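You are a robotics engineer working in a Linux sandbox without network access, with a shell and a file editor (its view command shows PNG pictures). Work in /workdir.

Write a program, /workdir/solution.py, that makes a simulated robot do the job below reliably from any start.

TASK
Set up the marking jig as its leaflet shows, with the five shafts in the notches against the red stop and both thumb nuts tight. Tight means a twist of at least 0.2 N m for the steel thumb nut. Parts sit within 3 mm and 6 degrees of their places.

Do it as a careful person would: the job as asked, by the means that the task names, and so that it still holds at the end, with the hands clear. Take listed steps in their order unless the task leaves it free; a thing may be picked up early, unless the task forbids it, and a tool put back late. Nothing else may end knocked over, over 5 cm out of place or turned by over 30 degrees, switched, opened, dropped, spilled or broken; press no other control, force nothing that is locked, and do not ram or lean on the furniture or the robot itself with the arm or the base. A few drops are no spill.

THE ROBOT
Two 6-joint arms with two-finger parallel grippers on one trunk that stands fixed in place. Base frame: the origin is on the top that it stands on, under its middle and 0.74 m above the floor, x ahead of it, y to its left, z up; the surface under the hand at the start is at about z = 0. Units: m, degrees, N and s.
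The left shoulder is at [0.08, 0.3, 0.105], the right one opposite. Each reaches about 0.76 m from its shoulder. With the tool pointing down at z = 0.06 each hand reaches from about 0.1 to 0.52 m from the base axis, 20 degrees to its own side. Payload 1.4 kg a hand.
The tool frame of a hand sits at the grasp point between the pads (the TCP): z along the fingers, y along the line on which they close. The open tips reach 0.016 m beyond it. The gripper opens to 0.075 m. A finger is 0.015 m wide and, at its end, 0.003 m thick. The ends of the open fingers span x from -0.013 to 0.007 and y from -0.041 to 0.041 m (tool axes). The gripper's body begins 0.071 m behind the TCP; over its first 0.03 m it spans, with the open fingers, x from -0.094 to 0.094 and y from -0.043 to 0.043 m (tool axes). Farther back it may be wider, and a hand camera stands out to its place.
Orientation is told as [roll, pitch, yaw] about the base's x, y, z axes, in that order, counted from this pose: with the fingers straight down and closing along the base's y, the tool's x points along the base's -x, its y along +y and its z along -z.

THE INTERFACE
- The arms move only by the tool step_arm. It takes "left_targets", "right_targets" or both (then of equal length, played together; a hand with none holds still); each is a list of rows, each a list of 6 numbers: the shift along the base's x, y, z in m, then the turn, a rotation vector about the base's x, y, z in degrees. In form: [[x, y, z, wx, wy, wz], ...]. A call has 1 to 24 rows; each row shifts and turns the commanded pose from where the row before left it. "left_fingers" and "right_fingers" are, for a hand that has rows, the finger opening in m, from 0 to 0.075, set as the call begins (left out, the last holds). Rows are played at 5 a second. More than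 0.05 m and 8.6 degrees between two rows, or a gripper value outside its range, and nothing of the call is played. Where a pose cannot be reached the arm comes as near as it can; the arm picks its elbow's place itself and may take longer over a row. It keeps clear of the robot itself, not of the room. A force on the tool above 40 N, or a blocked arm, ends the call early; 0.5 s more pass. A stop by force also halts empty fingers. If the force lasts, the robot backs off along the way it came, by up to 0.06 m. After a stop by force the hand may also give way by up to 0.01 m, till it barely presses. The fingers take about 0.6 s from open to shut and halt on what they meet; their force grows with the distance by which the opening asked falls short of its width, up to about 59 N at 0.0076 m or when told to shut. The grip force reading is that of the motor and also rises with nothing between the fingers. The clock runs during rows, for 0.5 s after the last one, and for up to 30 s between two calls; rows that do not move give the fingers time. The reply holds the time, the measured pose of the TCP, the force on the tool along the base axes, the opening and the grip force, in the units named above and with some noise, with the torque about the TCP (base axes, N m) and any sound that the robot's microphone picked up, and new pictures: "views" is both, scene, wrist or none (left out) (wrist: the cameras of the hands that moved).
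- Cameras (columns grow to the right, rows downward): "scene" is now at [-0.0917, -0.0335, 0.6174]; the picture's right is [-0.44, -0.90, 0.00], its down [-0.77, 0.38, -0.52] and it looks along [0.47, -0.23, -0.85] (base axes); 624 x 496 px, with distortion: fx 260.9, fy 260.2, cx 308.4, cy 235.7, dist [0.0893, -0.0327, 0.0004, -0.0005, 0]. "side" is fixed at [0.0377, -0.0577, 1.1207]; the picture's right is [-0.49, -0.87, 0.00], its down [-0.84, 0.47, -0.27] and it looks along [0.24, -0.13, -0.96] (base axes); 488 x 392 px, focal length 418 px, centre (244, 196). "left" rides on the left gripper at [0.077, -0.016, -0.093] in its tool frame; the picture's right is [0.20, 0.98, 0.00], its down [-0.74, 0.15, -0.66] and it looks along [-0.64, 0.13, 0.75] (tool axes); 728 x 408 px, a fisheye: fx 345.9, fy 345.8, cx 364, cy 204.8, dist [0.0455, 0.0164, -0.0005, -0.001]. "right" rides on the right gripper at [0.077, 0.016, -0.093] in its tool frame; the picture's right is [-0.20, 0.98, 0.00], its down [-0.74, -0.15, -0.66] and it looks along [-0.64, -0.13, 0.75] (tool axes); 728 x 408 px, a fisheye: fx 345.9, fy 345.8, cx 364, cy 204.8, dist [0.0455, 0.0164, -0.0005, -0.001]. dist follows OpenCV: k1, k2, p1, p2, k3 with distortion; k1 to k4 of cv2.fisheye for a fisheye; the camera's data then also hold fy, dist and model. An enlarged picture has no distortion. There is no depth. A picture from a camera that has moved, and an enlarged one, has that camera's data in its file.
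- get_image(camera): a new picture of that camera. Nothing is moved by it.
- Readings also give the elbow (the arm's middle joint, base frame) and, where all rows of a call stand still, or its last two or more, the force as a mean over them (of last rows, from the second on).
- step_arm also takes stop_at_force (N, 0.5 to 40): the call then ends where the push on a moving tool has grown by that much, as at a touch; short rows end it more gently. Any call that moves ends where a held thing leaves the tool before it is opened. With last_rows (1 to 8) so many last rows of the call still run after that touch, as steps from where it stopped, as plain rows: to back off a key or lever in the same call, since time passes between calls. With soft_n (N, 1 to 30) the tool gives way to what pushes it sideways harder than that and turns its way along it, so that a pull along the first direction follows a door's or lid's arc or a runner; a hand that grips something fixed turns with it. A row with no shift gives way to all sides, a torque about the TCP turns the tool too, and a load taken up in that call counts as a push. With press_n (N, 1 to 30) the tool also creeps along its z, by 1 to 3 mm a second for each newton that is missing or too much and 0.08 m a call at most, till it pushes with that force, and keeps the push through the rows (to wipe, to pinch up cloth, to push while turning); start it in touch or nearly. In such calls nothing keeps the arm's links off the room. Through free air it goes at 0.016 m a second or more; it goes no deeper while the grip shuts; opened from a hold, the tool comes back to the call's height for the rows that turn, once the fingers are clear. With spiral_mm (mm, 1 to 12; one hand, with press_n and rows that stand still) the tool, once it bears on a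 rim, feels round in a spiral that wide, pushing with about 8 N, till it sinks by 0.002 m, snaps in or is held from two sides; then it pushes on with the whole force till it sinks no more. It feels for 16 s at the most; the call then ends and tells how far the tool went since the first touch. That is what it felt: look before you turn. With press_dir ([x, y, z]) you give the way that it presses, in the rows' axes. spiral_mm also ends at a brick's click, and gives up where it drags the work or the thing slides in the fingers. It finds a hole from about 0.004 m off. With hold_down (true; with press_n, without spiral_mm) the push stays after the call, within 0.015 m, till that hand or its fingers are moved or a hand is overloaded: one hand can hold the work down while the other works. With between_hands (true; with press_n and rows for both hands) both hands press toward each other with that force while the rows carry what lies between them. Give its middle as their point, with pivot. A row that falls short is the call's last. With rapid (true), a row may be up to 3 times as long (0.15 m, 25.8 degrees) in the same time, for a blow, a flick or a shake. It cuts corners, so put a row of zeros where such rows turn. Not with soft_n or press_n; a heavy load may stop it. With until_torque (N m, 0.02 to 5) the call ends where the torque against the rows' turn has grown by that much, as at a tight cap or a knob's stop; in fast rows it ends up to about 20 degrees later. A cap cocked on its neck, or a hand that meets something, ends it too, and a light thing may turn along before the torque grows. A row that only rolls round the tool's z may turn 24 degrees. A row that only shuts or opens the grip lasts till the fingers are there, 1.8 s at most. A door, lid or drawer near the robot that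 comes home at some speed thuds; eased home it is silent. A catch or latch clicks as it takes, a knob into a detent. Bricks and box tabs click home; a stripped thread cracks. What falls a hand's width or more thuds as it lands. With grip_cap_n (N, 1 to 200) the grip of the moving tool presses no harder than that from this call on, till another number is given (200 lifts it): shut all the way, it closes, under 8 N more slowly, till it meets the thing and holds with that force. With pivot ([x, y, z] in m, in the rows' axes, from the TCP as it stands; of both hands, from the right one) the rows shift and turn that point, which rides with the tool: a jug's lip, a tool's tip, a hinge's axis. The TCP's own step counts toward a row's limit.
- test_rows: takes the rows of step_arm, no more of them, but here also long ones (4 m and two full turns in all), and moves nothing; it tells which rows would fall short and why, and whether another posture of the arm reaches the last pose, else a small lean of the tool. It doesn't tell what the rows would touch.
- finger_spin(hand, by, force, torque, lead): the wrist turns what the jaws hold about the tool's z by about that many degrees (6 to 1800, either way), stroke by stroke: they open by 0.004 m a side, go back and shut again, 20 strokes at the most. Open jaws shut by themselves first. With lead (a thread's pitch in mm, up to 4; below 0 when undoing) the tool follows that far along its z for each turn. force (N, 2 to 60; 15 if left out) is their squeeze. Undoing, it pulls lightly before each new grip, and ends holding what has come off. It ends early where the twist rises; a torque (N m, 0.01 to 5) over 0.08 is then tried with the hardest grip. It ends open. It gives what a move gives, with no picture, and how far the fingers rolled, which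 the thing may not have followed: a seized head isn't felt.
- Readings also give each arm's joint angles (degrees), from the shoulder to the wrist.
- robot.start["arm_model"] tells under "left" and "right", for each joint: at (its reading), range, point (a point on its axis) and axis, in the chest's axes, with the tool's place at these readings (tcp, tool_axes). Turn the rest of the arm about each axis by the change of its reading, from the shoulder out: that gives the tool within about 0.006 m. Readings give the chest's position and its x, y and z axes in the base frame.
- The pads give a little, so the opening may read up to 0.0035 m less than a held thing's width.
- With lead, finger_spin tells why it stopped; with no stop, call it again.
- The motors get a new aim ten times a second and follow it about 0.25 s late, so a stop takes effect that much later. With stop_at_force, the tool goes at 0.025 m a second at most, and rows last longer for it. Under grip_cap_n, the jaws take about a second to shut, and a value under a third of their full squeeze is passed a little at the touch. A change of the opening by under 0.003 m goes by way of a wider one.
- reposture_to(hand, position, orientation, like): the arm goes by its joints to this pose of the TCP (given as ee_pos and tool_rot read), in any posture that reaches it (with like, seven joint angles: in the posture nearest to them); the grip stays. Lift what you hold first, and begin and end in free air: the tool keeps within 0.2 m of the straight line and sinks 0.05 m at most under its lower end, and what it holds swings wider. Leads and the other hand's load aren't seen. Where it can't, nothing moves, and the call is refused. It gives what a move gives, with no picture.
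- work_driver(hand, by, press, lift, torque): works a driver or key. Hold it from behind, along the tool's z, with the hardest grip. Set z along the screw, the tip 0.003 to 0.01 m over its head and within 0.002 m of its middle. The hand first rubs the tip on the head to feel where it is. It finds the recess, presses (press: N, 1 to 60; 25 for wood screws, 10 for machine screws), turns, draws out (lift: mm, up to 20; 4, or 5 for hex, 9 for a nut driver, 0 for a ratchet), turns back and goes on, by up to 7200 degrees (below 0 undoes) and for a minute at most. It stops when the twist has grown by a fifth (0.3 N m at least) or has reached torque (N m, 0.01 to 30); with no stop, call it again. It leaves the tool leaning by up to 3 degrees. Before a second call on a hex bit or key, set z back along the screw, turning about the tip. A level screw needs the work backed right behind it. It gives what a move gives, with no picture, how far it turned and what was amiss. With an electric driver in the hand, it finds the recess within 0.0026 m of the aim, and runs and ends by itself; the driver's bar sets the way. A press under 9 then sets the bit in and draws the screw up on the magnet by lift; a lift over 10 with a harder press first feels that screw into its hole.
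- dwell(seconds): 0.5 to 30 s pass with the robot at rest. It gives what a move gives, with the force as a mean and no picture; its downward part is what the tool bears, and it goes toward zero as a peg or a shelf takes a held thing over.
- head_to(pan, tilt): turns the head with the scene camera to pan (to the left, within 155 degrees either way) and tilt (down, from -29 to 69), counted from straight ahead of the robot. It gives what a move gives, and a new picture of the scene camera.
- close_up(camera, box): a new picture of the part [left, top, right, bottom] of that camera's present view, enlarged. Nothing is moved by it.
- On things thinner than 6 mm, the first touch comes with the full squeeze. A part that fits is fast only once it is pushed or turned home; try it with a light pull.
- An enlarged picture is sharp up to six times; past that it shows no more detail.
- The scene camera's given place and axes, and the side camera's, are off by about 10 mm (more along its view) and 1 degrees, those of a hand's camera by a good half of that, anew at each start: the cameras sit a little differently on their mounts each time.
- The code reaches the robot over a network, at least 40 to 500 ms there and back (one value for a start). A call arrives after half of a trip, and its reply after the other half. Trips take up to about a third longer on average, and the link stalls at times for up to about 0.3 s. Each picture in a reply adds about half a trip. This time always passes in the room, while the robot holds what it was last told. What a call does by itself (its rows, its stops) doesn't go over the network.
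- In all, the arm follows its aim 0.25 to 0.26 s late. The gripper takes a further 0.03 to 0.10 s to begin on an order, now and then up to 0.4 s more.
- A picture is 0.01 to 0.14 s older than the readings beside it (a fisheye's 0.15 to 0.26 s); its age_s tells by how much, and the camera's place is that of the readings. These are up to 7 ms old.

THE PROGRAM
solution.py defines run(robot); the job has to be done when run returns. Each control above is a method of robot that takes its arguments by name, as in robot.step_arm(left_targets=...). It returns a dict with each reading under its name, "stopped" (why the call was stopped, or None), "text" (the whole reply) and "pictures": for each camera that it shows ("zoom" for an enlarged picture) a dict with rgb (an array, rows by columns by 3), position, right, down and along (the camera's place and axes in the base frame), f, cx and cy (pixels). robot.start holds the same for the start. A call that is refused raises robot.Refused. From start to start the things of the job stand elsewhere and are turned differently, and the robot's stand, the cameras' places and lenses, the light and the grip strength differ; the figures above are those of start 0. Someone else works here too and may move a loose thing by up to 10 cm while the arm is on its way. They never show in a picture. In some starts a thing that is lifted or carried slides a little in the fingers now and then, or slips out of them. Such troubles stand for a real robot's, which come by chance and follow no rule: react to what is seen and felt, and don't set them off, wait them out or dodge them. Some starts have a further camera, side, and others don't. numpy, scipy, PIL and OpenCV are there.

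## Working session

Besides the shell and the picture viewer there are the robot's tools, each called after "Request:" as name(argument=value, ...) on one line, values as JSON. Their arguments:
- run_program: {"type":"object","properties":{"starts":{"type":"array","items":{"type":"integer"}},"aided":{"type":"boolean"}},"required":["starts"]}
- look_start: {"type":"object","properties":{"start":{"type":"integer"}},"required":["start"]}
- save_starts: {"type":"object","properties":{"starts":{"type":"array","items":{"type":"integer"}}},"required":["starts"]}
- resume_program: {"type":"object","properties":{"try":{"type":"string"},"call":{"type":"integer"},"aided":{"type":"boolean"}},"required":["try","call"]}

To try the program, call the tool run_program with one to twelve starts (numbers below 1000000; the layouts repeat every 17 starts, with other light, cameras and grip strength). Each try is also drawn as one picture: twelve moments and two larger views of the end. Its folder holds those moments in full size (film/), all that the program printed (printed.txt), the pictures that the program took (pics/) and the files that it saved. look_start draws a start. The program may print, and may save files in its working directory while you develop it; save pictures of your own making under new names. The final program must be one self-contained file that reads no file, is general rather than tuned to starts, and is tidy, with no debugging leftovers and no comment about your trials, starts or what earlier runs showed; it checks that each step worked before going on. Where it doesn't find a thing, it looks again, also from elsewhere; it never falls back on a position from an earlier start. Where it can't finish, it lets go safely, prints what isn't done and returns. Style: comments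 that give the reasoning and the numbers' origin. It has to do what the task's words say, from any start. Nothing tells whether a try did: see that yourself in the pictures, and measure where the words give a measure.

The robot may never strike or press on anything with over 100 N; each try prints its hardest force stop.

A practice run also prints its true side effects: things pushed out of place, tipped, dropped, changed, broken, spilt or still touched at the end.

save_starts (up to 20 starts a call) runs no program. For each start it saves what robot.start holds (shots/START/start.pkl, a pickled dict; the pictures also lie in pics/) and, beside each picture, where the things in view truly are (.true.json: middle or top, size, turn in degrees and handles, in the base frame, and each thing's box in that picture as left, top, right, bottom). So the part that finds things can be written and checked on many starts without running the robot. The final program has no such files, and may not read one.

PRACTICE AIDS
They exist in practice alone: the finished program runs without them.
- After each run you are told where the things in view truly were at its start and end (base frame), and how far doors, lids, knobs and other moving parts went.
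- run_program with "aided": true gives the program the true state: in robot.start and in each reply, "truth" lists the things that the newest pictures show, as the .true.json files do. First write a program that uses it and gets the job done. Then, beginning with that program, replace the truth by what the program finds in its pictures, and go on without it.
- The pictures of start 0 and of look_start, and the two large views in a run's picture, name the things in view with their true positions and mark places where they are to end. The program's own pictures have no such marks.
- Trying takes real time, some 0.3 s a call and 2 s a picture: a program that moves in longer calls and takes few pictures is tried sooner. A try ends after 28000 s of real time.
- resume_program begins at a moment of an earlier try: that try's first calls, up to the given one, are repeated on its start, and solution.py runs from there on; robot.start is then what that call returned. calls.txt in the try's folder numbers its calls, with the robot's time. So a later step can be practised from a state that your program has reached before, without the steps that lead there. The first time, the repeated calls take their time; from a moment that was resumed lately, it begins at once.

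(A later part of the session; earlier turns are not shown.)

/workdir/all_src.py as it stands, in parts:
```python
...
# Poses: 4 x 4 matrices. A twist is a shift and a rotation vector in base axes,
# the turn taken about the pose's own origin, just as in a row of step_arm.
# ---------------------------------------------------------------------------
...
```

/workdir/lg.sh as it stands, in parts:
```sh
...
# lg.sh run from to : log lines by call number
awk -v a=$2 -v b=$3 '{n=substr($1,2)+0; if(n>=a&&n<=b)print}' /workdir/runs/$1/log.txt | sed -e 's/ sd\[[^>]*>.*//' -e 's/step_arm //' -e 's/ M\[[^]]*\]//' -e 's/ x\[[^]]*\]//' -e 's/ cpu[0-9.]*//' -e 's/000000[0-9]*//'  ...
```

Request:
run_program(starts=[0,7,12,4], aided=true)

```text
start 0: the program ran to its end; ended at 784 s after 429 calls; force stops 0; side effects: none; picture: runs/012_start0/film.png
truly, at the start (base frame, m): jig plate middle [0.31, -0.259, 0.033], turned 85.0 degrees; locating dowel middle [0.392, 0.063, 0.021], turned -90.0 degrees; brass sleeve middle [0.2, -0.19, 0.016], turned -47.0 degrees; notched rail middle [0.176, -0.466, 0.011], turned -101.0 degrees; locating dowel middle [0.448, 0.063, 0.021], turned -90.0 degrees; brass sleeve middle [0.423, -0.124, 0.016], turned 50.0 degrees; notched rail middle [0.325, -0.51, 0.011], turned -111.0 degrees; red stop middle [0.402, -0.536, 0.014], turned -83.0 degrees; clamp bar middle [0.422, -0.271, 0.006], turned -88.0 degrees; steel shaft middle [0.369, 0.157, 0.006], turned 67.0 degrees; steel shaft middle [0.286, 0.032, 0.02], turned -94.0 degrees; steel shaft middle [0.136, 0.019, 0.006], turned -18.0 degrees; steel shaft middle [0.282, -0.032, 0.02], turned -94.0 degrees; steel shaft middle [0.153, -0.124, 0.006],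 turned 58.0 degrees; steel thumb nut middle [0.368, -0.097, 0.01], turned 133.0 degrees; steel thumb nut middle [0.451, -0.009, 0.024], turned 157.0 degrees
truly, at the end (base frame, m): jig plate middle [0.31, -0.259, 0.033], turned 85.0 degrees; locating dowel middle [0.392, 0.063, 0.021], turned -90.0 degrees; brass sleeve middle [0.323, -0.155, 0.032], turned -65.0 degrees; notched rail middle [0.176, -0.466, 0.011], turned -101.0 degrees; locating dowel middle [0.448, 0.063, 0.021], turned -90.0 degrees; brass sleeve middle [0.306, -0.362, 0.032], turned 5.0 degrees; notched rail middle [0.325, -0.51, 0.011], turned -111.0 degrees; red stop middle [0.402, -0.536, 0.014], turned -83.0 degrees; clamp bar middle [0.315, -0.259, 0.051], turned -95.0 degrees; steel shaft middle [0.369, 0.157, 0.006], turned 67.0 degrees; steel shaft middle [0.286, 0.032, 0.02], turned -94.0 degrees; steel shaft middle [0.136, 0.019, 0.006], turned -18.0 degrees; steel shaft middle [0.282, -0.032, 0.02], turned -94.0 degrees; steel shaft middle [0.153, -0.124, 0.006], turned 58.0 degrees; steel thumb nut middle [0.306, -0.363, 0.067], turned 108.0 degrees; steel thumb nut middle [0.323, -0.155, 0.067], turned -40.0 degrees
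vacant []

start 7: the program ran to its end; ended at 834 s after 446 calls; force stops 0; side effects: none; picture: runs/012_start7/film.png
truly, at the start (base frame, m): jig plate middle [0.264, -0.208, 0.033], turned -4.0 degrees; locating dowel middle [0.388, 0.066, 0.021], turned -92.0 degrees; brass sleeve middle [0.443, -0.247, 0.016], turned -65.0 degrees; notched rail middle [0.175, -0.497, 0.011], turned 65.0 degrees; locating dowel middle [0.444, 0.065, 0.021], turned -92.0 degrees; brass sleeve middle [0.414, 0.141, 0.016], turned -34.0 degrees; notched rail middle [0.255, -0.447, 0.011], turned -93.0 degrees; red stop middle [0.412, -0.555, 0.014], turned 95.0 degrees; clamp bar middle [0.265, -0.315, 0.006], turned 175.0 degrees; steel shaft middle [0.225, 0.116, 0.006], turned 108.0 degrees; steel shaft middle [0.082, -0.075, 0.006], turned 171.0 degrees; steel shaft middle [0.28, 0.005, 0.02], turned -90.0 degrees; steel shaft middle [0.218, -0.099, 0.006], turned -103.0 degrees; steel shaft middle [0.28, -0.059, 0.02], turned -90.0 degrees; steel thumb nut middle [0.416, -0.074, 0.024], turned 172.0 degrees; steel thumb nut middle [0.486, -0.113, 0.01], turned -153.0 degrees
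truly, at the end (base frame, m): jig plate middle [0.264, -0.208, 0.033], turned -4.0 degrees; locating dowel middle [0.388, 0.066, 0.021], turned -92.0 degrees; brass sleeve middle [0.16, -0.206, 0.032], turned -81.0 degrees; notched rail middle [0.175, -0.497, 0.011], turned 65.0 degrees; locating dowel middle [0.444, 0.065, 0.021], turned -92.0 degrees; brass sleeve middle [0.368, -0.221, 0.032], turned -73.0 degrees; notched rail middle [0.255, -0.447, 0.011], turned -93.0 degrees; red stop middle [0.412, -0.555, 0.014], turned 95.0 degrees; clamp bar middle [0.264, -0.213, 0.051], turned 176.0 degrees; steel shaft middle [0.225, 0.116, 0.006], turned 108.0 degrees; steel shaft middle [0.082, -0.075, 0.006], turned 171.0 degrees; steel shaft middle [0.28, 0.005, 0.02], turned -90.0 degrees; steel shaft middle [0.218, -0.099, 0.006], turned -103.0 degrees; steel shaft middle [0.28, -0.059, 0.02], turned -90.0 degrees; steel thumb nut middle [0.16, -0.206, 0.067], turned -176.0 degrees; steel thumb nut middle [0.368, -0.221, 0.067], turned -137.0 degrees
the sleeve has shifted too far in the fingers
the sleeve has shifted too far in the fingers
vacant []

start 12: the program ran to its end; ended at 816 s after 429 calls; force stops 1, the hardest at 40 N; side effects: none; picture: runs/012_start12/film.png
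truly, at the start (base frame, m): jig plate middle [0.265, -0.009, 0.033], turned -1.0 degrees; locating dowel middle [0.413, 0.371, 0.021], turned -98.0 degrees; brass sleeve middle [0.323, 0.414, 0.016], turned -122.0 degrees; notched rail middle [0.24, -0.304, 0.011], turned -33.0 degrees; locating dowel middle [0.468, 0.363, 0.021], turned -98.0 degrees; brass sleeve middle [0.18, 0.344, 0.016], turned -29.0 degrees; notched rail middle [0.194, -0.181, 0.011], turned 166.0 degrees; red stop middle [0.428, -0.22, 0.014], turned -60.0 degrees; clamp bar middle [0.453, 0.004, 0.006], turned -88.0 degrees; steel shaft middle [0.204, 0.46, 0.006], turned -26.0 degrees; steel shaft middle [0.299, 0.269, 0.02], turned -92.0 degrees; steel shaft middle [0.298, 0.237, 0.02], turned -92.0 degrees; steel shaft middle [0.297, 0.205, 0.02], turned -92.0 degrees; steel shaft middle [0.105, 0.148, 0.006], turned 82.0 degrees; steel thumb nut middle [0.353, 0.151, 0.01], turned 173.0 degrees; steel thumb nut middle [0.442, 0.24, 0.024], turned -70.0 degrees
truly, at the end (base frame, m): jig plate middle [0.422, 0.072, 0.041], turned -40.0 degrees; locating dowel middle [0.413, 0.371, 0.021], turned -98.0 degrees; brass sleeve middle [0.34, 0.135, 0.046], turned 112.0 degrees; notched rail middle [0.24, -0.304, 0.011], turned -33.0 degrees; locating dowel middle [0.468, 0.363, 0.021], turned -98.0 degrees; brass sleeve middle [0.499, 0.002, 0.032], turned 146.0 degrees; notched rail middle [0.194, -0.181, 0.011], turned 166.0 degrees; red stop middle [0.428, -0.22, 0.014], turned -60.0 degrees; clamp bar middle [0.421, 0.067, 0.059], turned -40.0 degrees; steel shaft middle [0.204, 0.46, 0.006], turned -26.0 degrees; steel shaft middle [0.299, 0.268, 0.021], turned -92.0 degrees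; steel shaft middle [0.298, 0.237, 0.02], turned -92.0 degrees; steel shaft middle [0.297, 0.205, 0.02], turned -92.0 degrees; steel shaft middle [0.105, 0.148, 0.006], turned 82.0 degrees; steel thumb nut middle [0.341, 0.133, 0.082], turned -102.0 degrees; steel thumb nut middle [0.124, -0.057, 0.01], turned 40.0 degrees
the nut is not in its seat
the things under the hand are not as they were
the plate is not where it was
the plate is not where it was
the move was stopped: stopped in row 7 (left hand): the held thing left the tool; the commanded pose is now the measured one
vacant [Seat(kind='nut', place=(-104, -5, 68.5), travel=7), Seat(kind='nut', place=(104, -5, 68.5), travel=7)]

start 4: the program ran to its end; ended at 923 s after 487 calls; force stops 0; side effects: none; picture: runs/012_start4/film.png
truly, at the start (base frame, m): jig plate middle [0.257, 0.047, 0.033], turned 178.0 degrees; locating dowel middle [0.398, 0.398, 0.021], turned -82.0 degrees; brass sleeve middle [0.502, 0.336, 0.016], turned -37.0 degrees; notched rail middle [0.346, -0.199, 0.011], turned 113.0 degrees; locating dowel middle [0.453, 0.405, 0.021], turned -82.0 degrees; brass sleeve middle [0.322, 0.437, 0.016], turned -153.0 degrees; notched rail middle [0.114, -0.139, 0.011], turned -56.0 degrees; red stop middle [0.438, -0.18, 0.014], turned -96.0 degrees; clamp bar middle [0.431, 0.037, 0.006], turned -83.0 degrees; steel shaft middle [0.29, 0.365, 0.02], turned -94.0 degrees; steel shaft middle [0.288, 0.333, 0.02], turned -94.0 degrees; steel shaft middle [0.169, 0.283, 0.006], turned 49.0 degrees; steel shaft middle [0.283, 0.269, 0.02], turned -94.0 degrees; steel shaft middle [0.178, 0.179, 0.006], turned -139.0 degrees; steel thumb nut middle [0.395,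 0.243, 0.011], turned 149.0 degrees; steel thumb nut middle [0.469, 0.29, 0.024], turned 98.0 degrees
truly, at the end (base frame, m): jig plate middle [0.257, 0.047, 0.033], turned 178.0 degrees; locating dowel middle [0.399, 0.398, 0.021], turned -83.0 degrees; brass sleeve middle [0.154, 0.056, 0.032], turned -162.0 degrees; notched rail middle [0.346, -0.199, 0.011], turned 113.0 degrees; locating dowel middle [0.455, 0.405, 0.021], turned -83.0 degrees; brass sleeve middle [0.361, 0.047, 0.032], turned 131.0 degrees; notched rail middle [0.114, -0.139, 0.011], turned -56.0 degrees; red stop middle [0.438, -0.18, 0.014], turned -96.0 degrees; clamp bar middle [0.256, 0.052, 0.051], turned -3.0 degrees; steel shaft middle [0.29, 0.365, 0.02], turned -94.0 degrees; steel shaft middle [0.288, 0.333, 0.02], turned -94.0 degrees; steel shaft middle [0.169, 0.283, 0.006], turned 49.0 degrees; steel shaft middle [0.283, 0.269, 0.02], turned -94.0 degrees; steel shaft middle [0.178, 0.179, 0.006], turned -139.0 degrees; steel thumb nut middle [0.153, 0.056, 0.067], turned -90.0 degrees; steel thumb nut middle [0.361, 0.048, 0.067], turned 115.0 degrees
the nut is not where it was
the fingers are 0 mm apart on the nut
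the nut is not where it was
vacant []
```

```bash
cd /workdir; n=$(grep -m1 START_NUT runs/012_start0/log.txt | sed 's/\[\([0-9]*\).*/\1/'); echo $n; awk -v a=$n '{n=substr($1,2)+0; if(n>=a&&n<=a+125)print}' runs/012_start0/log.txt | grep -v "    see \(plate\|bar\|sleeve\|rack\|board\|shaft\|rail\|stop\|dowel\)\|orient\|left_fingers=0 \|right_fingers=0.036 " | sed -e 's/ sd\[[^>]*>.*//' -e 's/step_arm //' -e 's/ x\[[^]]*\]//' -e 's/ cpu[0-9.]*//' -e 's/000000[0-9]*//' | cut -c1-260 | head -120
```

```text
163
[163 224s]     see nut* s0.78 n99 z1.5 off[1.3 0.1 0.1 -0.9 -0.5 0.1]
[163 224s]   look tool[369.6 -107.8 45.0] held[-0.3 -0.6 11.7] z[-0.01 0.01 -1.00] nut@plate[166.1 -45.5 33.2] z[0.034 0.002 0.999] TRUE[166.4 -43.7 34.0] tilt0
[163 224s] START_NUT
[164 227s]   .  r12[-59.1 -280.7 82.4 -2.3 -2.1 3.3] ->[308.3 -364.2 132.0][-3.0 -2.0 75.0] F[2 0 -0] M[-0.02 -0.03 -0.06] w24.7 
[165 227s]     see nut* s0.75 n99 z0.3 off[0.1 0.1 -0.1 0.0 -0.1 0.0]
[165 227s]   look tool[308.4 -373.5 130.1] held[-0.4 -0.6 11.8] z[-0.01 0.01 -1.00] nut@plate[-103.4 -6.5 118.1] z[0.000 0.002 1.000] TRUE[-103.8 -7.1 119.0] tilt2
[166 230s]   .  r5[-0.1 -1.3 -40.6 -0.0 0.1 0.4] ->[304.3 -364.8 93.2][-3.1 -1.9 75.4] F[0 -1 -0] M[0.02 0.00 -0.02] w24.7 
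[167 230s]     see nut* s0.71 n99 z0.5 off[0.1 0.2 -0.2 0.2 -0.0 -0.0]
[167 230s]   look tool[303.9 -373.7 91.5] held[-0.6 -0.6 12.0] z[-0.01 0.01 -1.00] nut@plate[-103.7 -2.2 79.4] z[-0.003 0.000 1.000] TRUE[-104.2 -2.1 80.0] tilt2
[168 232s]   .  r2[4.5 -0.4 1.7 -0.4 -0.3 0.1] ->[309.0 -364.7 93.4][-3.1 -1.9 75.6] F[-3 -0 -0] M[0.02 0.04 0.07] w24.7 
[169 233s]   .  r2[-2.9 -0.9 -0.5 -0.0 0.0 -0.1] ->[308.5 -366.0 93.7][-3.1 -1.9 75.4] F[1 -1 -1] M[-0.02 0.01 -0.06] w24.7 
[170 234s]   .  r2[-1.0 1.5 -0.9 0.0 0.2 0.2] ->[306.9 -365.1 92.6][-2.9 -1.9 75.5] F[2 0 -0] M[-0.01 0.01 0.00] w24.7 
[171 235s]   .  r2[-0.3 -0.2 -8.7 0.1 0.5 -0.0] ->[307.3 -365.1 87.4][-2.9 -2.0 75.7] F[-2 -0 1] M[-0.03 -0.23 0.03] w24.7 
[172 236s]   . press_n=3 press_dir=[0, 0, -1] r4[0.0 0.0 0.0 0.0 0.0 0.0] ->[307.4 -365.3 87.3][-3.0 -2.0 75.7] F[0 -1 5] M[-0.07 -0.12 0.02] w24.7 
[173 236s]     see nut* s0.71 n96 z1.0 off[0.0 0.1 -0.2 -1.0 0.2 -0.0]
[173 236s]   look tool[307.0 -373.6 85.5] held[-0.7 -0.6 12.2] z[-0.03 0.01 -1.00] nut@plate[-103.2 -5.6 73.3] z[0.014 -0.004 1.000] TRUE[-104.0 -5.1 74.0] tilt0
[174 246s]   . press_n=3 press_dir=[0, 0, -1] until_torque=0.3 r24[-0.6 -7.0 2.1 10.0 -1.7 -154.2] ->[306.9 -371.8 88.0][5.1 -3.1 -78.7] F[-2 2 3] M[-0.20 0.38 0.11] w24.7 
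[175 247s]   . press_n=3 press_dir=[0, 0, -1] until_torque=0.3 r5[-1.4 0.1 1.3 1.8 -0.3 -25.7] ->[306.8 -372.2 89.5][5.8 -1.0 -104.4] F[3 -0 4] M[0.01 0.50 0.04] w24.7 
[176 247s]     see nut* s0.71 n96 z0.5 off[-0.0 -0.2 -0.2 0.1 -0.1 0.0]
[176 247s]   look tool[306.7 -374.4 84.9] held[-0.8 -0.6 12.4] z[-0.03 0.01 -1.00] nut@plate[-105.4 -4.2 72.4] z[-0.017 0.013 1.000] TRUE[-104.0 -5.1 74.0] tilt0
[176 247s] LET_GO
[177 249s]   . right_fingers=0.036 r3[0.0 0.0 0.0 0.0 0.0 0.0] ->[306.4 -372.8 88.4][5.8 -0.9 -104.8] F[2 -1 2] M[0.03 0.03 -0.05] w35.9 
[178 250s]   .  r3[-0.9 2.7 35.9 0.0 0.1 0.3] ->[303.5 -370.4 117.7][4.9 -0.7 -104.7] F[0 -1 -1] M[-0.02 -0.05 -0.02] w35.9 
[178 250s] TIGHTEN
[178 250s] APPROACH
[179 256s]   . right_fingers=0.036 r24[-12.4 0.5 40.5 -10.3 0.8 159.2] ->[291.3 -369.4 158.7][-3.7 -3.8 55.1] F[-2 0 -2] M[-0.03 -0.03 -0.06] w35.9 
[180 258s]   . right_fingers=0.036 r5[15.0 4.3 6.6 -1.4 -0.4 20.7] ->[306.1 -366.4 165.8][-4.6 -2.7 75.8] F[-1 -0 -1] M[0.00 -0.02 -0.04] w35.9 
[181 258s]     see nut s0.80 n83 z2.2 off[1.4 2.0 -0.3 -1.2 1.5 0.0]
[181 258s]   look tool[305.6 -377.2 163.5] nut@plate[-103.3 -5.4 72.1] z[0.006 -0.010 1.000] TRUE[-104.0 -5.1 74.0] tilt0
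[182 260s]   .  r3[1.3 3.8 -55.4 -1.5 1.6 -0.1] ->[307.3 -361.2 111.7][-3.5 -1.3 76.1] F[0 -1 1] M[0.00 -0.01 0.03] w35.9 
[183 260s]     see nut s0.78 n98 z0.6 off[0.3 0.3 -0.2 -0.4 0.2 0.1]
[183 260s]   look tool[306.7 -371.6 110.0] nut@plate[-103.0 -5.7 71.9] z[0.014 -0.014 1.000] TRUE[-104.0 -5.1 74.0] tilt0
[184 262s]   .  r4[0.8 -1.0 -25.4 -0.6 0.3 -0.1] ->[307.3 -362.8 86.8][-3.2 -0.4 76.2] F[-1 -1 1] M[0.04 0.01 0.02] w35.9 
[185 263s]   . right_fingers=0.0 r3[0.0 0.0 0.0 0.0 0.0 0.0] ->[307.6 -363.0 86.9][-3.3 -0.5 76.0] F[-0 -0 -0] M[0.07 0.04 0.01] w24.7 
[186 269s]   . until_torque=0.3 r24[-0.0 -8.9 3.1 10.1 -1.3 -154.3] ->[307.3 -371.4 87.7][4.0 -1.3 -78.0] F[2 -2 1] M[0.18 -0.16 0.09] w24.7 
[187 270s]   . until_torque=0.3 r5[-0.7 -1.0 1.5 1.6 -0.6 -25.6] ->[306.9 -372.2 89.1][4.5 0.5 -103.7] F[1 1 0] M[-0.06 -0.15 0.01] w24.7 
[188 272s]   . right_fingers=0.036 r3[0.0 0.0 0.0 0.0 0.0 0.0] ->[307.2 -372.7 89.6][4.7 0.5 -104.2] F[1 -2 0] M[-0.01 -0.01 0.04] w35.8 
[189 277s]   .  r24[1.0 9.6 -3.1 -9.5 1.9 154.2] ->[308.1 -362.7 87.2][-2.4 -2.1 49.8] F[2 -2 -0] M[0.03 0.03 0.01] w35.8 
[190 279s]   .  r5[-0.8 0.7 1.2 -1.8 -0.1 25.6] ->[307.0 -361.9 88.1][-3.4 -0.7 75.5] F[1 0 1] M[0.04 0.00 -0.03] w35.8 
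[191 279s]     see nut s0.80 n107 z1.0 off[-0.2 0.0 -0.3 -0.5 -0.0 0.1]
[191 279s]   look tool[306.4 -372.2 86.1] nut@plate[-103.0 -5.6 71.6] z[0.023 -0.014 1.000] TRUE[-104.0 -5.1 73.0] tilt0
[192 281s]   .  r2[2.3 -0.8 -3.1 -0.3 0.2 0.6] ->[309.1 -362.2 86.3][-3.7 -0.4 76.0] F[-0 -1 1] M[0.04 0.00 -0.03] w35.8 
[193 282s]   . right_fingers=0.0 r3[0.0 0.0 0.0 0.0 0.0 0.0] ->[308.1 -362.0 85.7][-3.1 -0.4 76.2] F[-2 0 0] M[-0.09 -0.40 -0.01] w24.8 
[194 288s]   . until_torque=0.3 r24[-1.7 -10.1 2.1 10.1 -0.9 -154.5] ->[307.9 -372.5 86.8][4.3 -1.2 -77.7] F[2 -2 0] M[0.18 -0.09 0.09] w24.8 
[195 289s]   . until_torque=0.3 r5[-1.2 -1.1 1.4 1.6 -0.6 -25.6] ->[306.8 -373.2 88.3][5.0 0.5 -103.6] F[2 -2 -1] M[0.15 0.13 0.04] w24.8 
[196 291s]   . right_fingers=0.036 r3[0.0 0.0 0.0 0.0 0.0 0.0] ->[306.4 -374.0 88.3][5.0 0.6 -103.8] F[2 0 0] M[-0.01 0.03 0.04] w36.1 
[197 296s]   .  r24[3.1 10.9 -3.8 -9.4 1.8 154.3] ->[309.7 -363.2 83.7][-2.1 -2.0 50.1] F[3 -0 1] M[0.05 0.04 -0.02] w36.1 
[198 298s]   .  r5[-1.0 1.2 1.2 -1.8 -0.1 25.6] ->[309.8 -361.7 85.1][-3.0 -0.6 75.7] F[2 -0 0] M[0.01 0.05 -0.02] w36.1 
[199 298s]     see nut s0.77 n109 z0.9 off[-0.2 -0.1 -0.4 -0.2 -0.0 0.1]
[199 298s]   look tool[309.1 -371.8 83.5] nut@plate[-103.2 -5.4 71.2] z[0.027 -0.013 1.000] TRUE[-104.0 -5.1 73.0] tilt0
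[200 300s]   .  r2[-2.4 -3.0 0.7 -0.4 -0.2 0.0] ->[307.8 -364.4 86.3][-3.4 -0.4 76.1] F[2 -0 1] M[0.03 0.01 0.00] w36.1 
[201 301s]   .  r2[0.0 2.9 -1.9 0.5 0.3 -0.1] ->[306.6 -362.8 84.4][-3.1 -0.4 76.2] F[1 0 1] M[0.03 -0.02 0.02] w36.1 
[202 302s]   .  r2[1.1 -0.9 1.8 0.0 -0.2 -0.2] ->[306.4 -363.0 84.5][-3.1 -0.5 75.9] F[-0 -1 -0] M[-0.02 0.01 0.03] w36.1 
[203 303s]   . right_fingers=0.0 r3[0.0 0.0 0.0 0.0 0.0 0.0] ->[307.4 -363.3 84.9][-3.4 -0.5 76.1] F[0 0 -0] M[-0.02 0.01 0.01] w24.7 
[204 309s]   . until_torque=0.3 r24[-0.8 -8.9 1.0 9.2 -1.1 -154.1] ->[307.3 -372.2 84.8][3.9 -1.0 -77.6] F[-2 0 -3] M[0.06 -0.39 0.03] w24.7 
[205 311s]   . until_torque=0.3 r5[-0.5 -0.9 1.5 1.7 -0.6 -25.6] ->[306.8 -372.2 86.7][4.4 0.7 -103.1] F[0 -1 -2] M[-0.03 -0.29 0.07] w24.7 
[206 312s]   . right_fingers=0.036 r3[0.0 0.0 0.0 0.0 0.0 0.0] ->[307.3 -372.3 87.6][4.7 0.7 -103.9] F[1 0 -1] M[-0.02 -0.05 0.06] w35.9 
[207 318s]   .  r24[0.6 9.6 -2.9 -9.4 1.8 154.2] ->[305.9 -364.1 85.9][-2.6 -1.8 49.6] F[-4 1 -2] M[-0.08 -0.06 -0.07] w35.9 
[208 319s]   .  r5[-0.5 0.6 1.2 -1.8 -0.1 25.6] ->[306.9 -364.1 88.6][-3.7 -0.5 75.4] F[5 0 1] M[0.00 0.00 -0.04] w35.9 
[209 319s]     see nut s0.83 n106 z0.7 off[-0.1 0.0 -0.6 -0.1 0.0 -0.0]
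[209 319s]   look tool[306.4 -373.3 86.5] nut@plate[-103.2 -5.3 70.6] z[0.029 -0.013 1.000] TRUE[-104.0 -5.1 72.0] tilt0
[210 321s]   .  r2[2.2 1.5 -4.1 0.2 0.5 0.7] ->[307.7 -361.8 85.9][-3.4 -0.4 76.2] F[-0 -1 1] M[0.05 0.01 -0.05] w35.9 
[211 322s]   . right_fingers=0.0 r3[0.0 0.0 0.0 0.0 0.0 0.0] ->[307.8 -362.1 86.0][-3.4 -0.4 76.4] F[0 0 0] M[0.05 0.04 -0.04] w24.8 
[212 328s]   . until_torque=0.3 r24[-2.1 -10.9 2.5 9.5 -0.8 -154.4] ->[307.3 -372.4 86.6][4.2 -1.2 -77.9] F[-2 2 -1] M[0.01 0.05 0.12] w24.8 
[213 330s]   . until_torque=0.3 r5[-1.1 -0.7 1.6 1.7 -0.6 -25.6] ->[306.8 -373.5 88.2][4.8 0.5 -103.3] F[2 0 0] M[-0.03 0.08 0.02] w24.8 
[214 331s]   . right_fingers=0.036 r3[0.0 0.0 0.0 0.0 0.0 0.0] ->[305.5 -372.9 88.3][4.9 0.4 -103.3] F[1 -1 0] M[0.00 0.03 -0.02] w35.6 
[215 337s]   .  r24[3.2 9.9 -3.7 -9.5 1.8 154.0] ->[308.1 -362.5 83.1][-2.3 -1.9 50.1] F[5 -1 2] M[0.02 0.05 -0.05] w35.6 
[216 338s]   .  r5[-0.6 1.5 1.2 -1.7 -0.1 25.5] ->[307.4 -359.9 85.0][-3.1 -0.4 75.7] F[0 -1 2] M[-0.01 -0.01 -0.03] w35.6 
[217 338s]     see nut s0.78 n111 z1.0 off[0.1 -0.2 -0.5 -0.1 0.1 -0.0]
[217 338s]   look tool[306.6 -370.1 83.6] nut@plate[-103.3 -5.4 70.1] z[0.031 -0.014 0.999] TRUE[-104.0 -5.1 71.0] tilt0
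[218 340s]   .  r2[0.8 -4.9 -0.5 0.1 -0.2 -0.1] ->[307.5 -364.6 85.2][-3.1 -0.4 75.9] F[-2 1 0] M[0.03 0.00 -0.05] w35.6 
[219 341s]   .  r2[-0.2 2.7 -0.3 0.1 -0.1 0.0] ->[307.7 -363.0 84.9][-3.2 -0.4 76.0] F[0 -1 0] M[0.00 0.02 0.01] w35.6 
[220 343s]   . right_fingers=0.0 r3[0.0 0.0 0.0 0.0 0.0 0.0] ->[307.9 -363.3 85.0][-3.3 -0.4 76.0] F[1 1 1] M[0.01 -0.02 0.00] w24.7 
[221 348s]   . until_torque=0.3 r24[-1.2 -10.0 1.9 9.3 -0.7 -154.3] ->[307.1 -372.1 85.8][4.4 -0.8 -78.2] F[3 -3 1] M[0.18 0.09 0.12] w24.7 
[222 350s]   . until_torque=0.3 r5[-0.6 -0.7 1.5 1.7 -0.6 -25.6] ->[306.7 -372.9 87.1][4.7 1.1 -103.8] F[2 -0 -0] M[0.04 0.11 0.04] w24.7 
[223 351s]   . right_fingers=0.036 r3[0.0 0.0 0.0 0.0 0.0 0.0] ->[306.5 -372.8 87.0][4.7 1.1 -103.8] F[1 0 -1] M[0.02 -0.01 0.03] w35.8 
[224 357s]   .  r24[2.1 10.2 -3.8 -9.3 2.0 154.5] ->[307.8 -364.9 84.6][-2.6 -1.6 50.0] F[1 -0 -0] M[0.03 0.05 -0.08] w35.8 
[225 358s]   .  r5[-0.6 1.0 1.3 -1.8 -0.1 25.6] ->[307.9 -363.4 86.0][-3.5 -0.1 75.7] F[2 1 0] M[-0.01 0.00 0.01] w35.8 
[226 358s]     see nut s0.82 n104 z0.8 off[-0.1 -0.1 -0.5 -0.1 0.2 -0.1]
[226 358s]   look tool[307.4 -373.5 84.1] nut@plate[-103.4 -5.4 69.6] z[0.032 -0.018 0.999] TRUE[-104.0 -5.1 71.0] tilt0
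[227 360s]   . right_fingers=0.0 r3[0.0 0.0 0.0 0.0 0.0 0.0] ->[307.4 -363.7 85.8][-3.6 -0.2 75.9] F[1 0 -0] M[-0.01 0.10 -0.02] w24.7 
[228 366s]   . until_torque=0.3 r24[-0.9 -8.6 0.9 9.5 -1.0 -154.5] ->[307.1 -371.3 86.4][4.1 -0.9 -78.7] F[4 -2 2] M[0.01 0.27 0.08] w24.6 
[229 368s]   . until_torque=0.3 r5[-0.3 -0.4 1.7 1.8 -0.6 -25.6] ->[306.7 -372.3 87.6][4.5 0.8 -104.1] F[0 -0 1] M[-0.04 0.03 0.02] w24.6 
[230 369s]   . right_fingers=0.036 r3[0.0 0.0 0.0 0.0 0.0 0.0] ->[305.8 -371.7 87.1][4.7 0.9 -104.2] F[-0 -0 -0] M[0.01 -0.01 0.00] w35.6 
[231 375s]   .  r24[2.5 8.0 -4.0 -9.4 1.9 154.5] ->[309.4 -363.9 83.9][-2.7 -1.3 50.0] F[-0 0 0] M[0.06 -0.02 -0.08] w35.6 
[232 376s]   .  r5[-0.1 1.2 1.2 -1.8 -0.1 25.6] ->[309.2 -362.5 85.5][-3.4 0.1 75.6] F[1 -1 0] M[-0.03 0.00 -0.04] w35.6 
[233 376s]     see nut s0.81 n104 z0.9 off[-0.2 -0.0 -0.6 -0.1 0.0 0.0]
[233 376s]   look tool[308.5 -373.0 83.9] nut@plate[-103.5 -5.2 69.0] z[0.033 -0.018 0.999] TRUE[-104.0 -5.1 70.0] tilt0
[234 378s]   .  r2[-1.6 -1.7 -2.1 0.8 -0.2 0.0] ->[307.5 -364.4 83.7][-3.5 -0.2 76.0] F[4 0 2] M[-0.01 0.02 -0.04] w35.6 
[235 380s]   . right_fingers=0.0 r3[0.0 0.0 0.0 0.0 0.0 0.0] ->[307.3 -364.8 83.6][-3.5 -0.5 75.9] F[1 1 1] M[-0.08 0.14 -0.04] w24.6 
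[236 385s]   . until_torque=0.3 r24[-1.1 -5.6 1.3 9.8 -0.9 -154.4] ->[306.8 -371.2 83.8][4.0 -1.3 -78.4] F[2 -1 2] M[-0.06 -0.01 0.10] w24.5 
[237 387s]   . until_torque=0.3 r5[0.1 -0.5 1.5 1.8 -0.6 -25.6] ->[306.9 -371.8 85.4][4.5 0.2 -103.6] F[0 1 -2] M[-0.06 -0.19 -0.05] w24.5 
[238 388s]   . right_fingers=0.036 r3[0.0 0.0 0.0 0.0 0.0 0.0] ->[306.5 -371.6 85.6][4.8 0.4 -104.1] F[1 0 0] M[0.00 0.01 0.00] w35.6 
[239 394s]   .  r24[0.5 7.3 -3.6 -9.5 1.9 154.2] ->[305.9 -364.2 82.4][-2.7 -2.1 49.7] F[3 0 0] M[-0.01 0.05 -0.05] w35.6 
[240 395s]   .  r5[-0.5 0.9 1.2 -1.8 -0.0 25.7] ->[305.6 -362.8 84.6][-3.5 -0.6 75.5] F[2 0 0] M[-0.01 0.05 -0.04] w35.6 
[241 395s]     see nut s0.83 n108 z0.6 off[0.0 0.0 -0.6 0.0 -0.1 0.0]
[241 395s]   look tool[304.6 -372.9 82.7] nut@plate[-103.5 -5.2 68.5] z[0.033 -0.017 0.999] TRUE[-104.0 -5.1 69.0] tilt0
[242 397s]   .  r2[3.8 -0.2 -1.6 0.0 0.3 0.6] ->[307.1 -363.2 82.3][-3.1 -0.4 75.9] F[-2 -0 -1] M[0.03 0.01 -0.04] w35.6 
[243 398s]   . right_fingers=0.0 r3[0.0 0.0 0.0 0.0 0.0 0.0] ->[307.7 -363.6 82.3][-3.2 -0.4 76.1] F[-0 0 -1] M[-0.03 -0.04 0.00] w24.5 
[244 404s]   . until_torque=0.3 r24[-2.8 -8.8 0.7 9.8 -0.5 -154.6] ->[307.4 -371.6 83.3][4.5 -1.4 -78.3] F[5 -2 2] M[0.07 0.29 0.11] w24.4 
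[245 406s]   . until_torque=0.3 r5[-0.7 -1.1 1.5 1.6 -0.5 -25.6] ->[307.0 -372.6 84.7][5.1 0.5 -103.9] F[2 -1 3] M[0.04 0.46 0.06] w24.4 
[246 407s]   . right_fingers=0.036 r3[0.0 0.0 0.0 0.0 0.0 0.0] ->[306.0 -372.2 83.6][5.2 0.5 -104.0] F[2 -1 -0] M[-0.01 0.02 0.03] w35.7 
[247 413s]   .  r24[2.0 8.6 -4.5 -9.4 1.8 154.6] ->[308.3 -364.6 79.8][-2.0 -1.7 50.1] F[4 -1 1] M[-0.01 0.06 -0.07] w35.7 
[248 414s]   .  r5[-0.3 1.2 1.1 -1.7 -0.1 25.7] ->[306.9 -364.0 80.1][-2.7 -0.3 75.8] F[0 -0 1] M[0.01 0.02 -0.02] w35.7 
[249 414s]     see nut s0.81 n105 z0.8 off[-0.2 0.0 -0.5 0.0 -0.0 -0.0]
[249 414s]   look tool[306.4 -373.7 78.5] nut@plate[-103.5 -5.1 68.0] z[0.032 -0.017 0.999] TRUE[-104.0 -5.1 69.0] tilt0
[250 416s]   .  r2[1.9 0.9 3.8 0.0 -0.9 0.0] ->[307.8 -363.7 83.2][-3.3 -0.5 76.0] F[3 0 1] M[0.00 0.00 -0.03] w35.7 
[251 418s]   . right_fingers=0.0 r3[0.0 0.0 0.0 0.0 0.0 0.0] ->[307.7 -362.4 83.5][-3.3 -0.5 76.0] F[0 -1 -1] M[0.00 0.03 -0.01] w24.7 
[252 423s]   . until_torque=0.3 r24[-0.8 -9.9 0.7 9.5 -0.7 -154.5] ->[307.9 -371.0 84.0][3.8 -1.0 -78.0] F[3 -4 2] M[0.26 -0.17 0.13] w24.7 
[253 425s]   . until_torque=0.3 r5[-0.9 -0.8 1.5 1.7 -0.6 -25.6] ->[307.2 -372.3 85.5][4.3 0.6 -103.5] F[1 -0 -0] M[0.05 -0.25 0.02] w24.7 
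[254 426s]   . right_fingers=0.036 r3[0.0 0.0 0.0 0.0 0.0 0.0] ->[307.1 -372.8 86.7][4.6 0.6 -104.0] F[1 0 -0] M[-0.02 0.00 0.04] w35.6 
[255 432s]   .  r24[0.9 10.2 -2.6 -9.5 1.8 154.2] ->[308.2 -363.4 84.4][-2.9 -1.9 50.1] F[5 -2 0] M[0.05 -0.04 -0.02] w35.6 
[256 433s]   .  r5[-0.9 0.7 1.2 -1.8 -0.1 25.6] ->[308.2 -362.0 86.4][-3.8 -0.4 75.4] F[1 1 1] M[-0.02 0.01 -0.01] w35.6 
[257 433s]     see nut s0.83 n104 z0.9 off[0.1 -0.1 -0.7 -0.1 -0.0 0.0]
[257 433s]   look tool[307.2 -372.2 84.6] nut@plate[-103.6 -5.2 67.3] z[0.034 -0.016 0.999] TRUE[-104.0 -5.1 68.0] tilt0
[258 435s]   .  r2[-1.4 -2.2 -6.4 0.5 1.0 0.2] ->[305.4 -363.4 81.2][-3.1 -0.6 75.9] F[-0 -0 1] M[-0.02 -0.01 -0.05] w35.6 
[259 436s]   .  r2[3.2 0.9 2.0 -0.3 -0.4 0.3] ->[306.7 -363.1 80.1][-2.8 -0.5 76.2] F[-0 -1 -1] M[0.00 -0.01 0.04] w35.6 
[260 437s]   .  r2[0.2 -0.1 2.1 -0.1 -0.5 -0.3] ->[307.6 -362.7 81.4][-3.2 -0.3 76.2] F[1 0 -1] M[-0.03 0.00 0.02] w35.6 
[261 438s]   . right_fingers=0.0 r3[0.0 0.0 0.0 0.0 0.0 0.0] ->[307.8 -363.0 81.4][-3.2 -0.3 76.2] F[-1 -1 -1] M[0.02 -0.22 0.01] w24.5 
[262 445s]   . until_torque=0.3 r24[-3.2 -8.8 -1.0 9.7 -0.1 -154.1] ->[307.2 -372.2 82.3][4.5 -1.1 -78.3] F[5 -1 1] M[0.10 0.37 0.07] w24.4 
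```

```bash
cd /workdir && cat > lg.sh <<'EOF'
#!/bin/bash
# lg.sh run from to [grep-v] [width]: log lines by call number
awk -v a=$2 -v b=$3 '{n=substr($1,2)+0; if(n>=a&&n<=b)print}' /workdir/runs/$1/log.txt | sed -e 's/ sd\[[^>]*>.*//' -e 's/step_arm //' -e 's/ x\[[^]]*\]//' -e 's/ cpu[0-9.]*//' -e 's/000000[0-9]*//' -e 's/ press_dir=\[0, 0, -1\]//' -e 's/\[0.0 0.0 0.0 0.0 0.0 0.0\]//' -e 's/ [0-9]*s\] */] /' -e 's/; the commanded pose is now the measured one//' -e 's/\(left\|right\)_fingers/f/' -e 's/ | .*//' | grep -v "${4:-@@@}" | cut -c1-${5:-190}
EOF
for s in 0 7 4; do echo == $s; ./lg.sh 012_start$s 0 9999 | grep STOPPED | sed -e 's/->.*F\[/F[/' | cut -c1-230; done; echo; ./lg.sh 012_start12 0 9999 | grep -v "see \|orient\|look\|^\[[0-9]*\] \. \|cand\|SAVED" | cut -c1-150 | head -70
```

```text
== 0
[278] . until_torque=0.3 r24[0.5 -9.3 0.8 9.4 -1.1 -154.5] F[1 0 1] M[-0.14 -0.08 -0.10] w24.3 STOPPED stopped in row 7 (right hand): the torque grew by
[285] . until_torque=0.3 r24[-1.6 -9.2 1.9 9.7 -1.0 -154.3] F[1 1 2] M[-0.19 -0.24 -0.07] w24.4 STOPPED stopped in row 3 (right hand): the torque grew b
[416] . until_torque=0.3 r24[7.3 -7.0 0.5 6.4 8.4 -154.1] F[1 2 0] M[-0.03 -0.16 -0.05] w24.2 STOPPED stopped in row 5 (right hand): the torque grew by 
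[424] . until_torque=0.3 r24[6.2 -8.7 2.2 6.0 8.1 -154.3] F[2 3 2] M[-0.10 -0.17 -0.17] w24.6 STOPPED stopped in row 3 (right hand): the torque grew by
== 7
[299] . until_torque=0.3 r24[-1.2 -10.1 -4.1 3.0 0.5 -155.0] F[1 1 1] M[-0.09 -0.24 -0.05] w24.2 STOPPED stopped in row 5 (right hand): the torque grew 
[304] . until_torque=0.3 r24[-1.5 -6.9 -3.8 3.3 0.5 -154.9] F[0 1 0] M[-0.06 -0.02 -0.09] w24.6 STOPPED stopped in row 3 (right hand): the torque grew b
[434] . until_torque=0.3 r24[-0.4 -5.6 -3.9 3.3 -3.8 -154.7] F[1 2 0] M[-0.14 -0.21 -0.05] w23.9 STOPPED stopped in row 4 (right hand): the torque grew b
[441] . until_torque=0.3 r24[-2.2 -3.9 -4.2 3.1 -3.8 -154.8] F[2 2 2] M[-0.10 -0.37 -0.10] w24.7 STOPPED stopped in row 2 (right hand): the torque grew 
== 4
[215] . until_torque=0.3 l24[0.3 -0.7 -2.6 -2.3 -6.6 -154.3] F[3 -1 2] M[-0.22 0.01 -0.06] w24.4 STOPPED stopped in row 7 (left hand): the torque grew by t
[222] . until_torque=0.3 l24[-1.7 -2.7 -0.2 -2.4 -6.5 -154.4] F[5 -3 2] M[0.20 0.23 -0.12] w24.3 STOPPED stopped in row 3 (left hand): the torque grew by t
[476] . until_torque=0.3 l24[-1.1 -1.6 -2.3 -5.4 -5.7 -154.4] F[-1 -0 -1] M[-0.08 0.05 0.00] w24.3 STOPPED stopped in row 12 (left hand): the torque grew 
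[482] . until_torque=0.3 l24[-0.1 -0.0 -2.7 -5.4 -5.7 -154.2] F[2 -3 1] M[0.09 0.20 -0.13] w24.1 STOPPED stopped in row 3 (left hand): the torque grew by t

[5] CAL left True [0.8 -0.1 5.7 -0.0 0.1 0.4]
[9] CAL right True [7.4 4.9 -4.8 -0.6 0.1 -0.2]
[9] SURVEY
[20] THINGS plate[268 -12 0] board[434 307 -1] rack[301 233 0] leaflet[523 71 1] bar[455 1 6] stop[432 -222 14] rail[198 -185 11] rail[245 -308 11] sh
[20] LEG sleeve left cost0.2 last=True from[324 411 15] tilt0 to[165 -16 32] tilt0 grip[-1 -0 15]
[20] APPROACH
[25] PICK
[30] INSERT
[42] LET_GO
[44] CONFIRM
[45] LEG sleeve left cost0.6 last=True from[182 341 15] tilt15 to[372 -19 31] tilt15 grip[0 -3 14]
[45] APPROACH
[50] PICK
[55] INSERT
[68] LET_GO
[70] CONFIRM
[71] LEG bar left cost1.0 last=True from[456 1 5] tilt15 to[267 -17 53] tilt15 grip[2 0 13]
[71] APPROACH
[75] PICK
[80] INSERT
[91] LET_GO
[93] CONFIRM
[94] LEG bar right cost0.1 last=True from[268 -17 50] tilt5 to[268 -17 52] tilt0 grip[-1 -0 11]
[94] APPROACH
[101] PICK
[107] INSERT
[117] LET_GO
[119] CONFIRM
[120] LEG bar right cost0.1 last=True from[268 -17 51] tilt1 to[268 -17 53] tilt0 grip[-1 -0 11]
[120] APPROACH
[124] PICK
[130] INSERT
[143] LET_GO
[145] CONFIRM
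[146] LEG bar right cost0.1 last=True from[268 -17 51] tilt0 to[268 -17 53] tilt0 grip[-1 -0 11]
[146] APPROACH
[150] PICK
[156] INSERT
[164] LET_GO
[166] CONFIRM
[167] LEG nut left cost0.6 last=True from[355 148 9] tilt1 to[164 -16 69] tilt0 grip[0 0 13]
[167] APPROACH
[174] PICK
[178] START_NUT
[191] LET_GO
[193] TIGHTEN
[193] APPROACH
[304] CONFIRM
[305] TROUBLE the nut is not in its seat
[305] RECOVER
[305] SURVEY
[318] THINGS plate[268 -12 -0] board[434 307 -1] rack[300 233 0] leaflet[523 70 2] bar[269 -17 51] stop[433 -223 13] rail[198 -184 12] rail[244 -308 1
[318] LEG nut left cost0.6 last=True from[164 -16 69] tilt0 to[164 -16 69] tilt0 grip[-0 0 13]
[318] APPROACH
[323] PICK
[329] START_NUT
[331] TROUBLE the things under the hand are not as they were
[331] RECOVER
[332] SET_DOWN
[333] TROUBLE the move was stopped: stopped in row 11 (left hand): the force on the tool passed its limit at 40 N (the readings are from after the sto
[333] LET_GO
[335] SURVEY
[347] THINGS board[434 307 -1] rack[300 233 0] stop[432 -223 13] rail[197 -184 12] rail[244 -308 11] shaft[205 456 6] shaft[107 144 6] shaft[300 234 2
[347] LEG nut left cost0.6 last=True from[445 237 22] tilt2 to[349 139 68] tilt0 grip[0 0 13]
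[347] APPROACH
[352] PICK
[357] START_NUT
[359] TROUBLE the plate is not where it was
[359] RECOVER
[360] SET_DOWN
```

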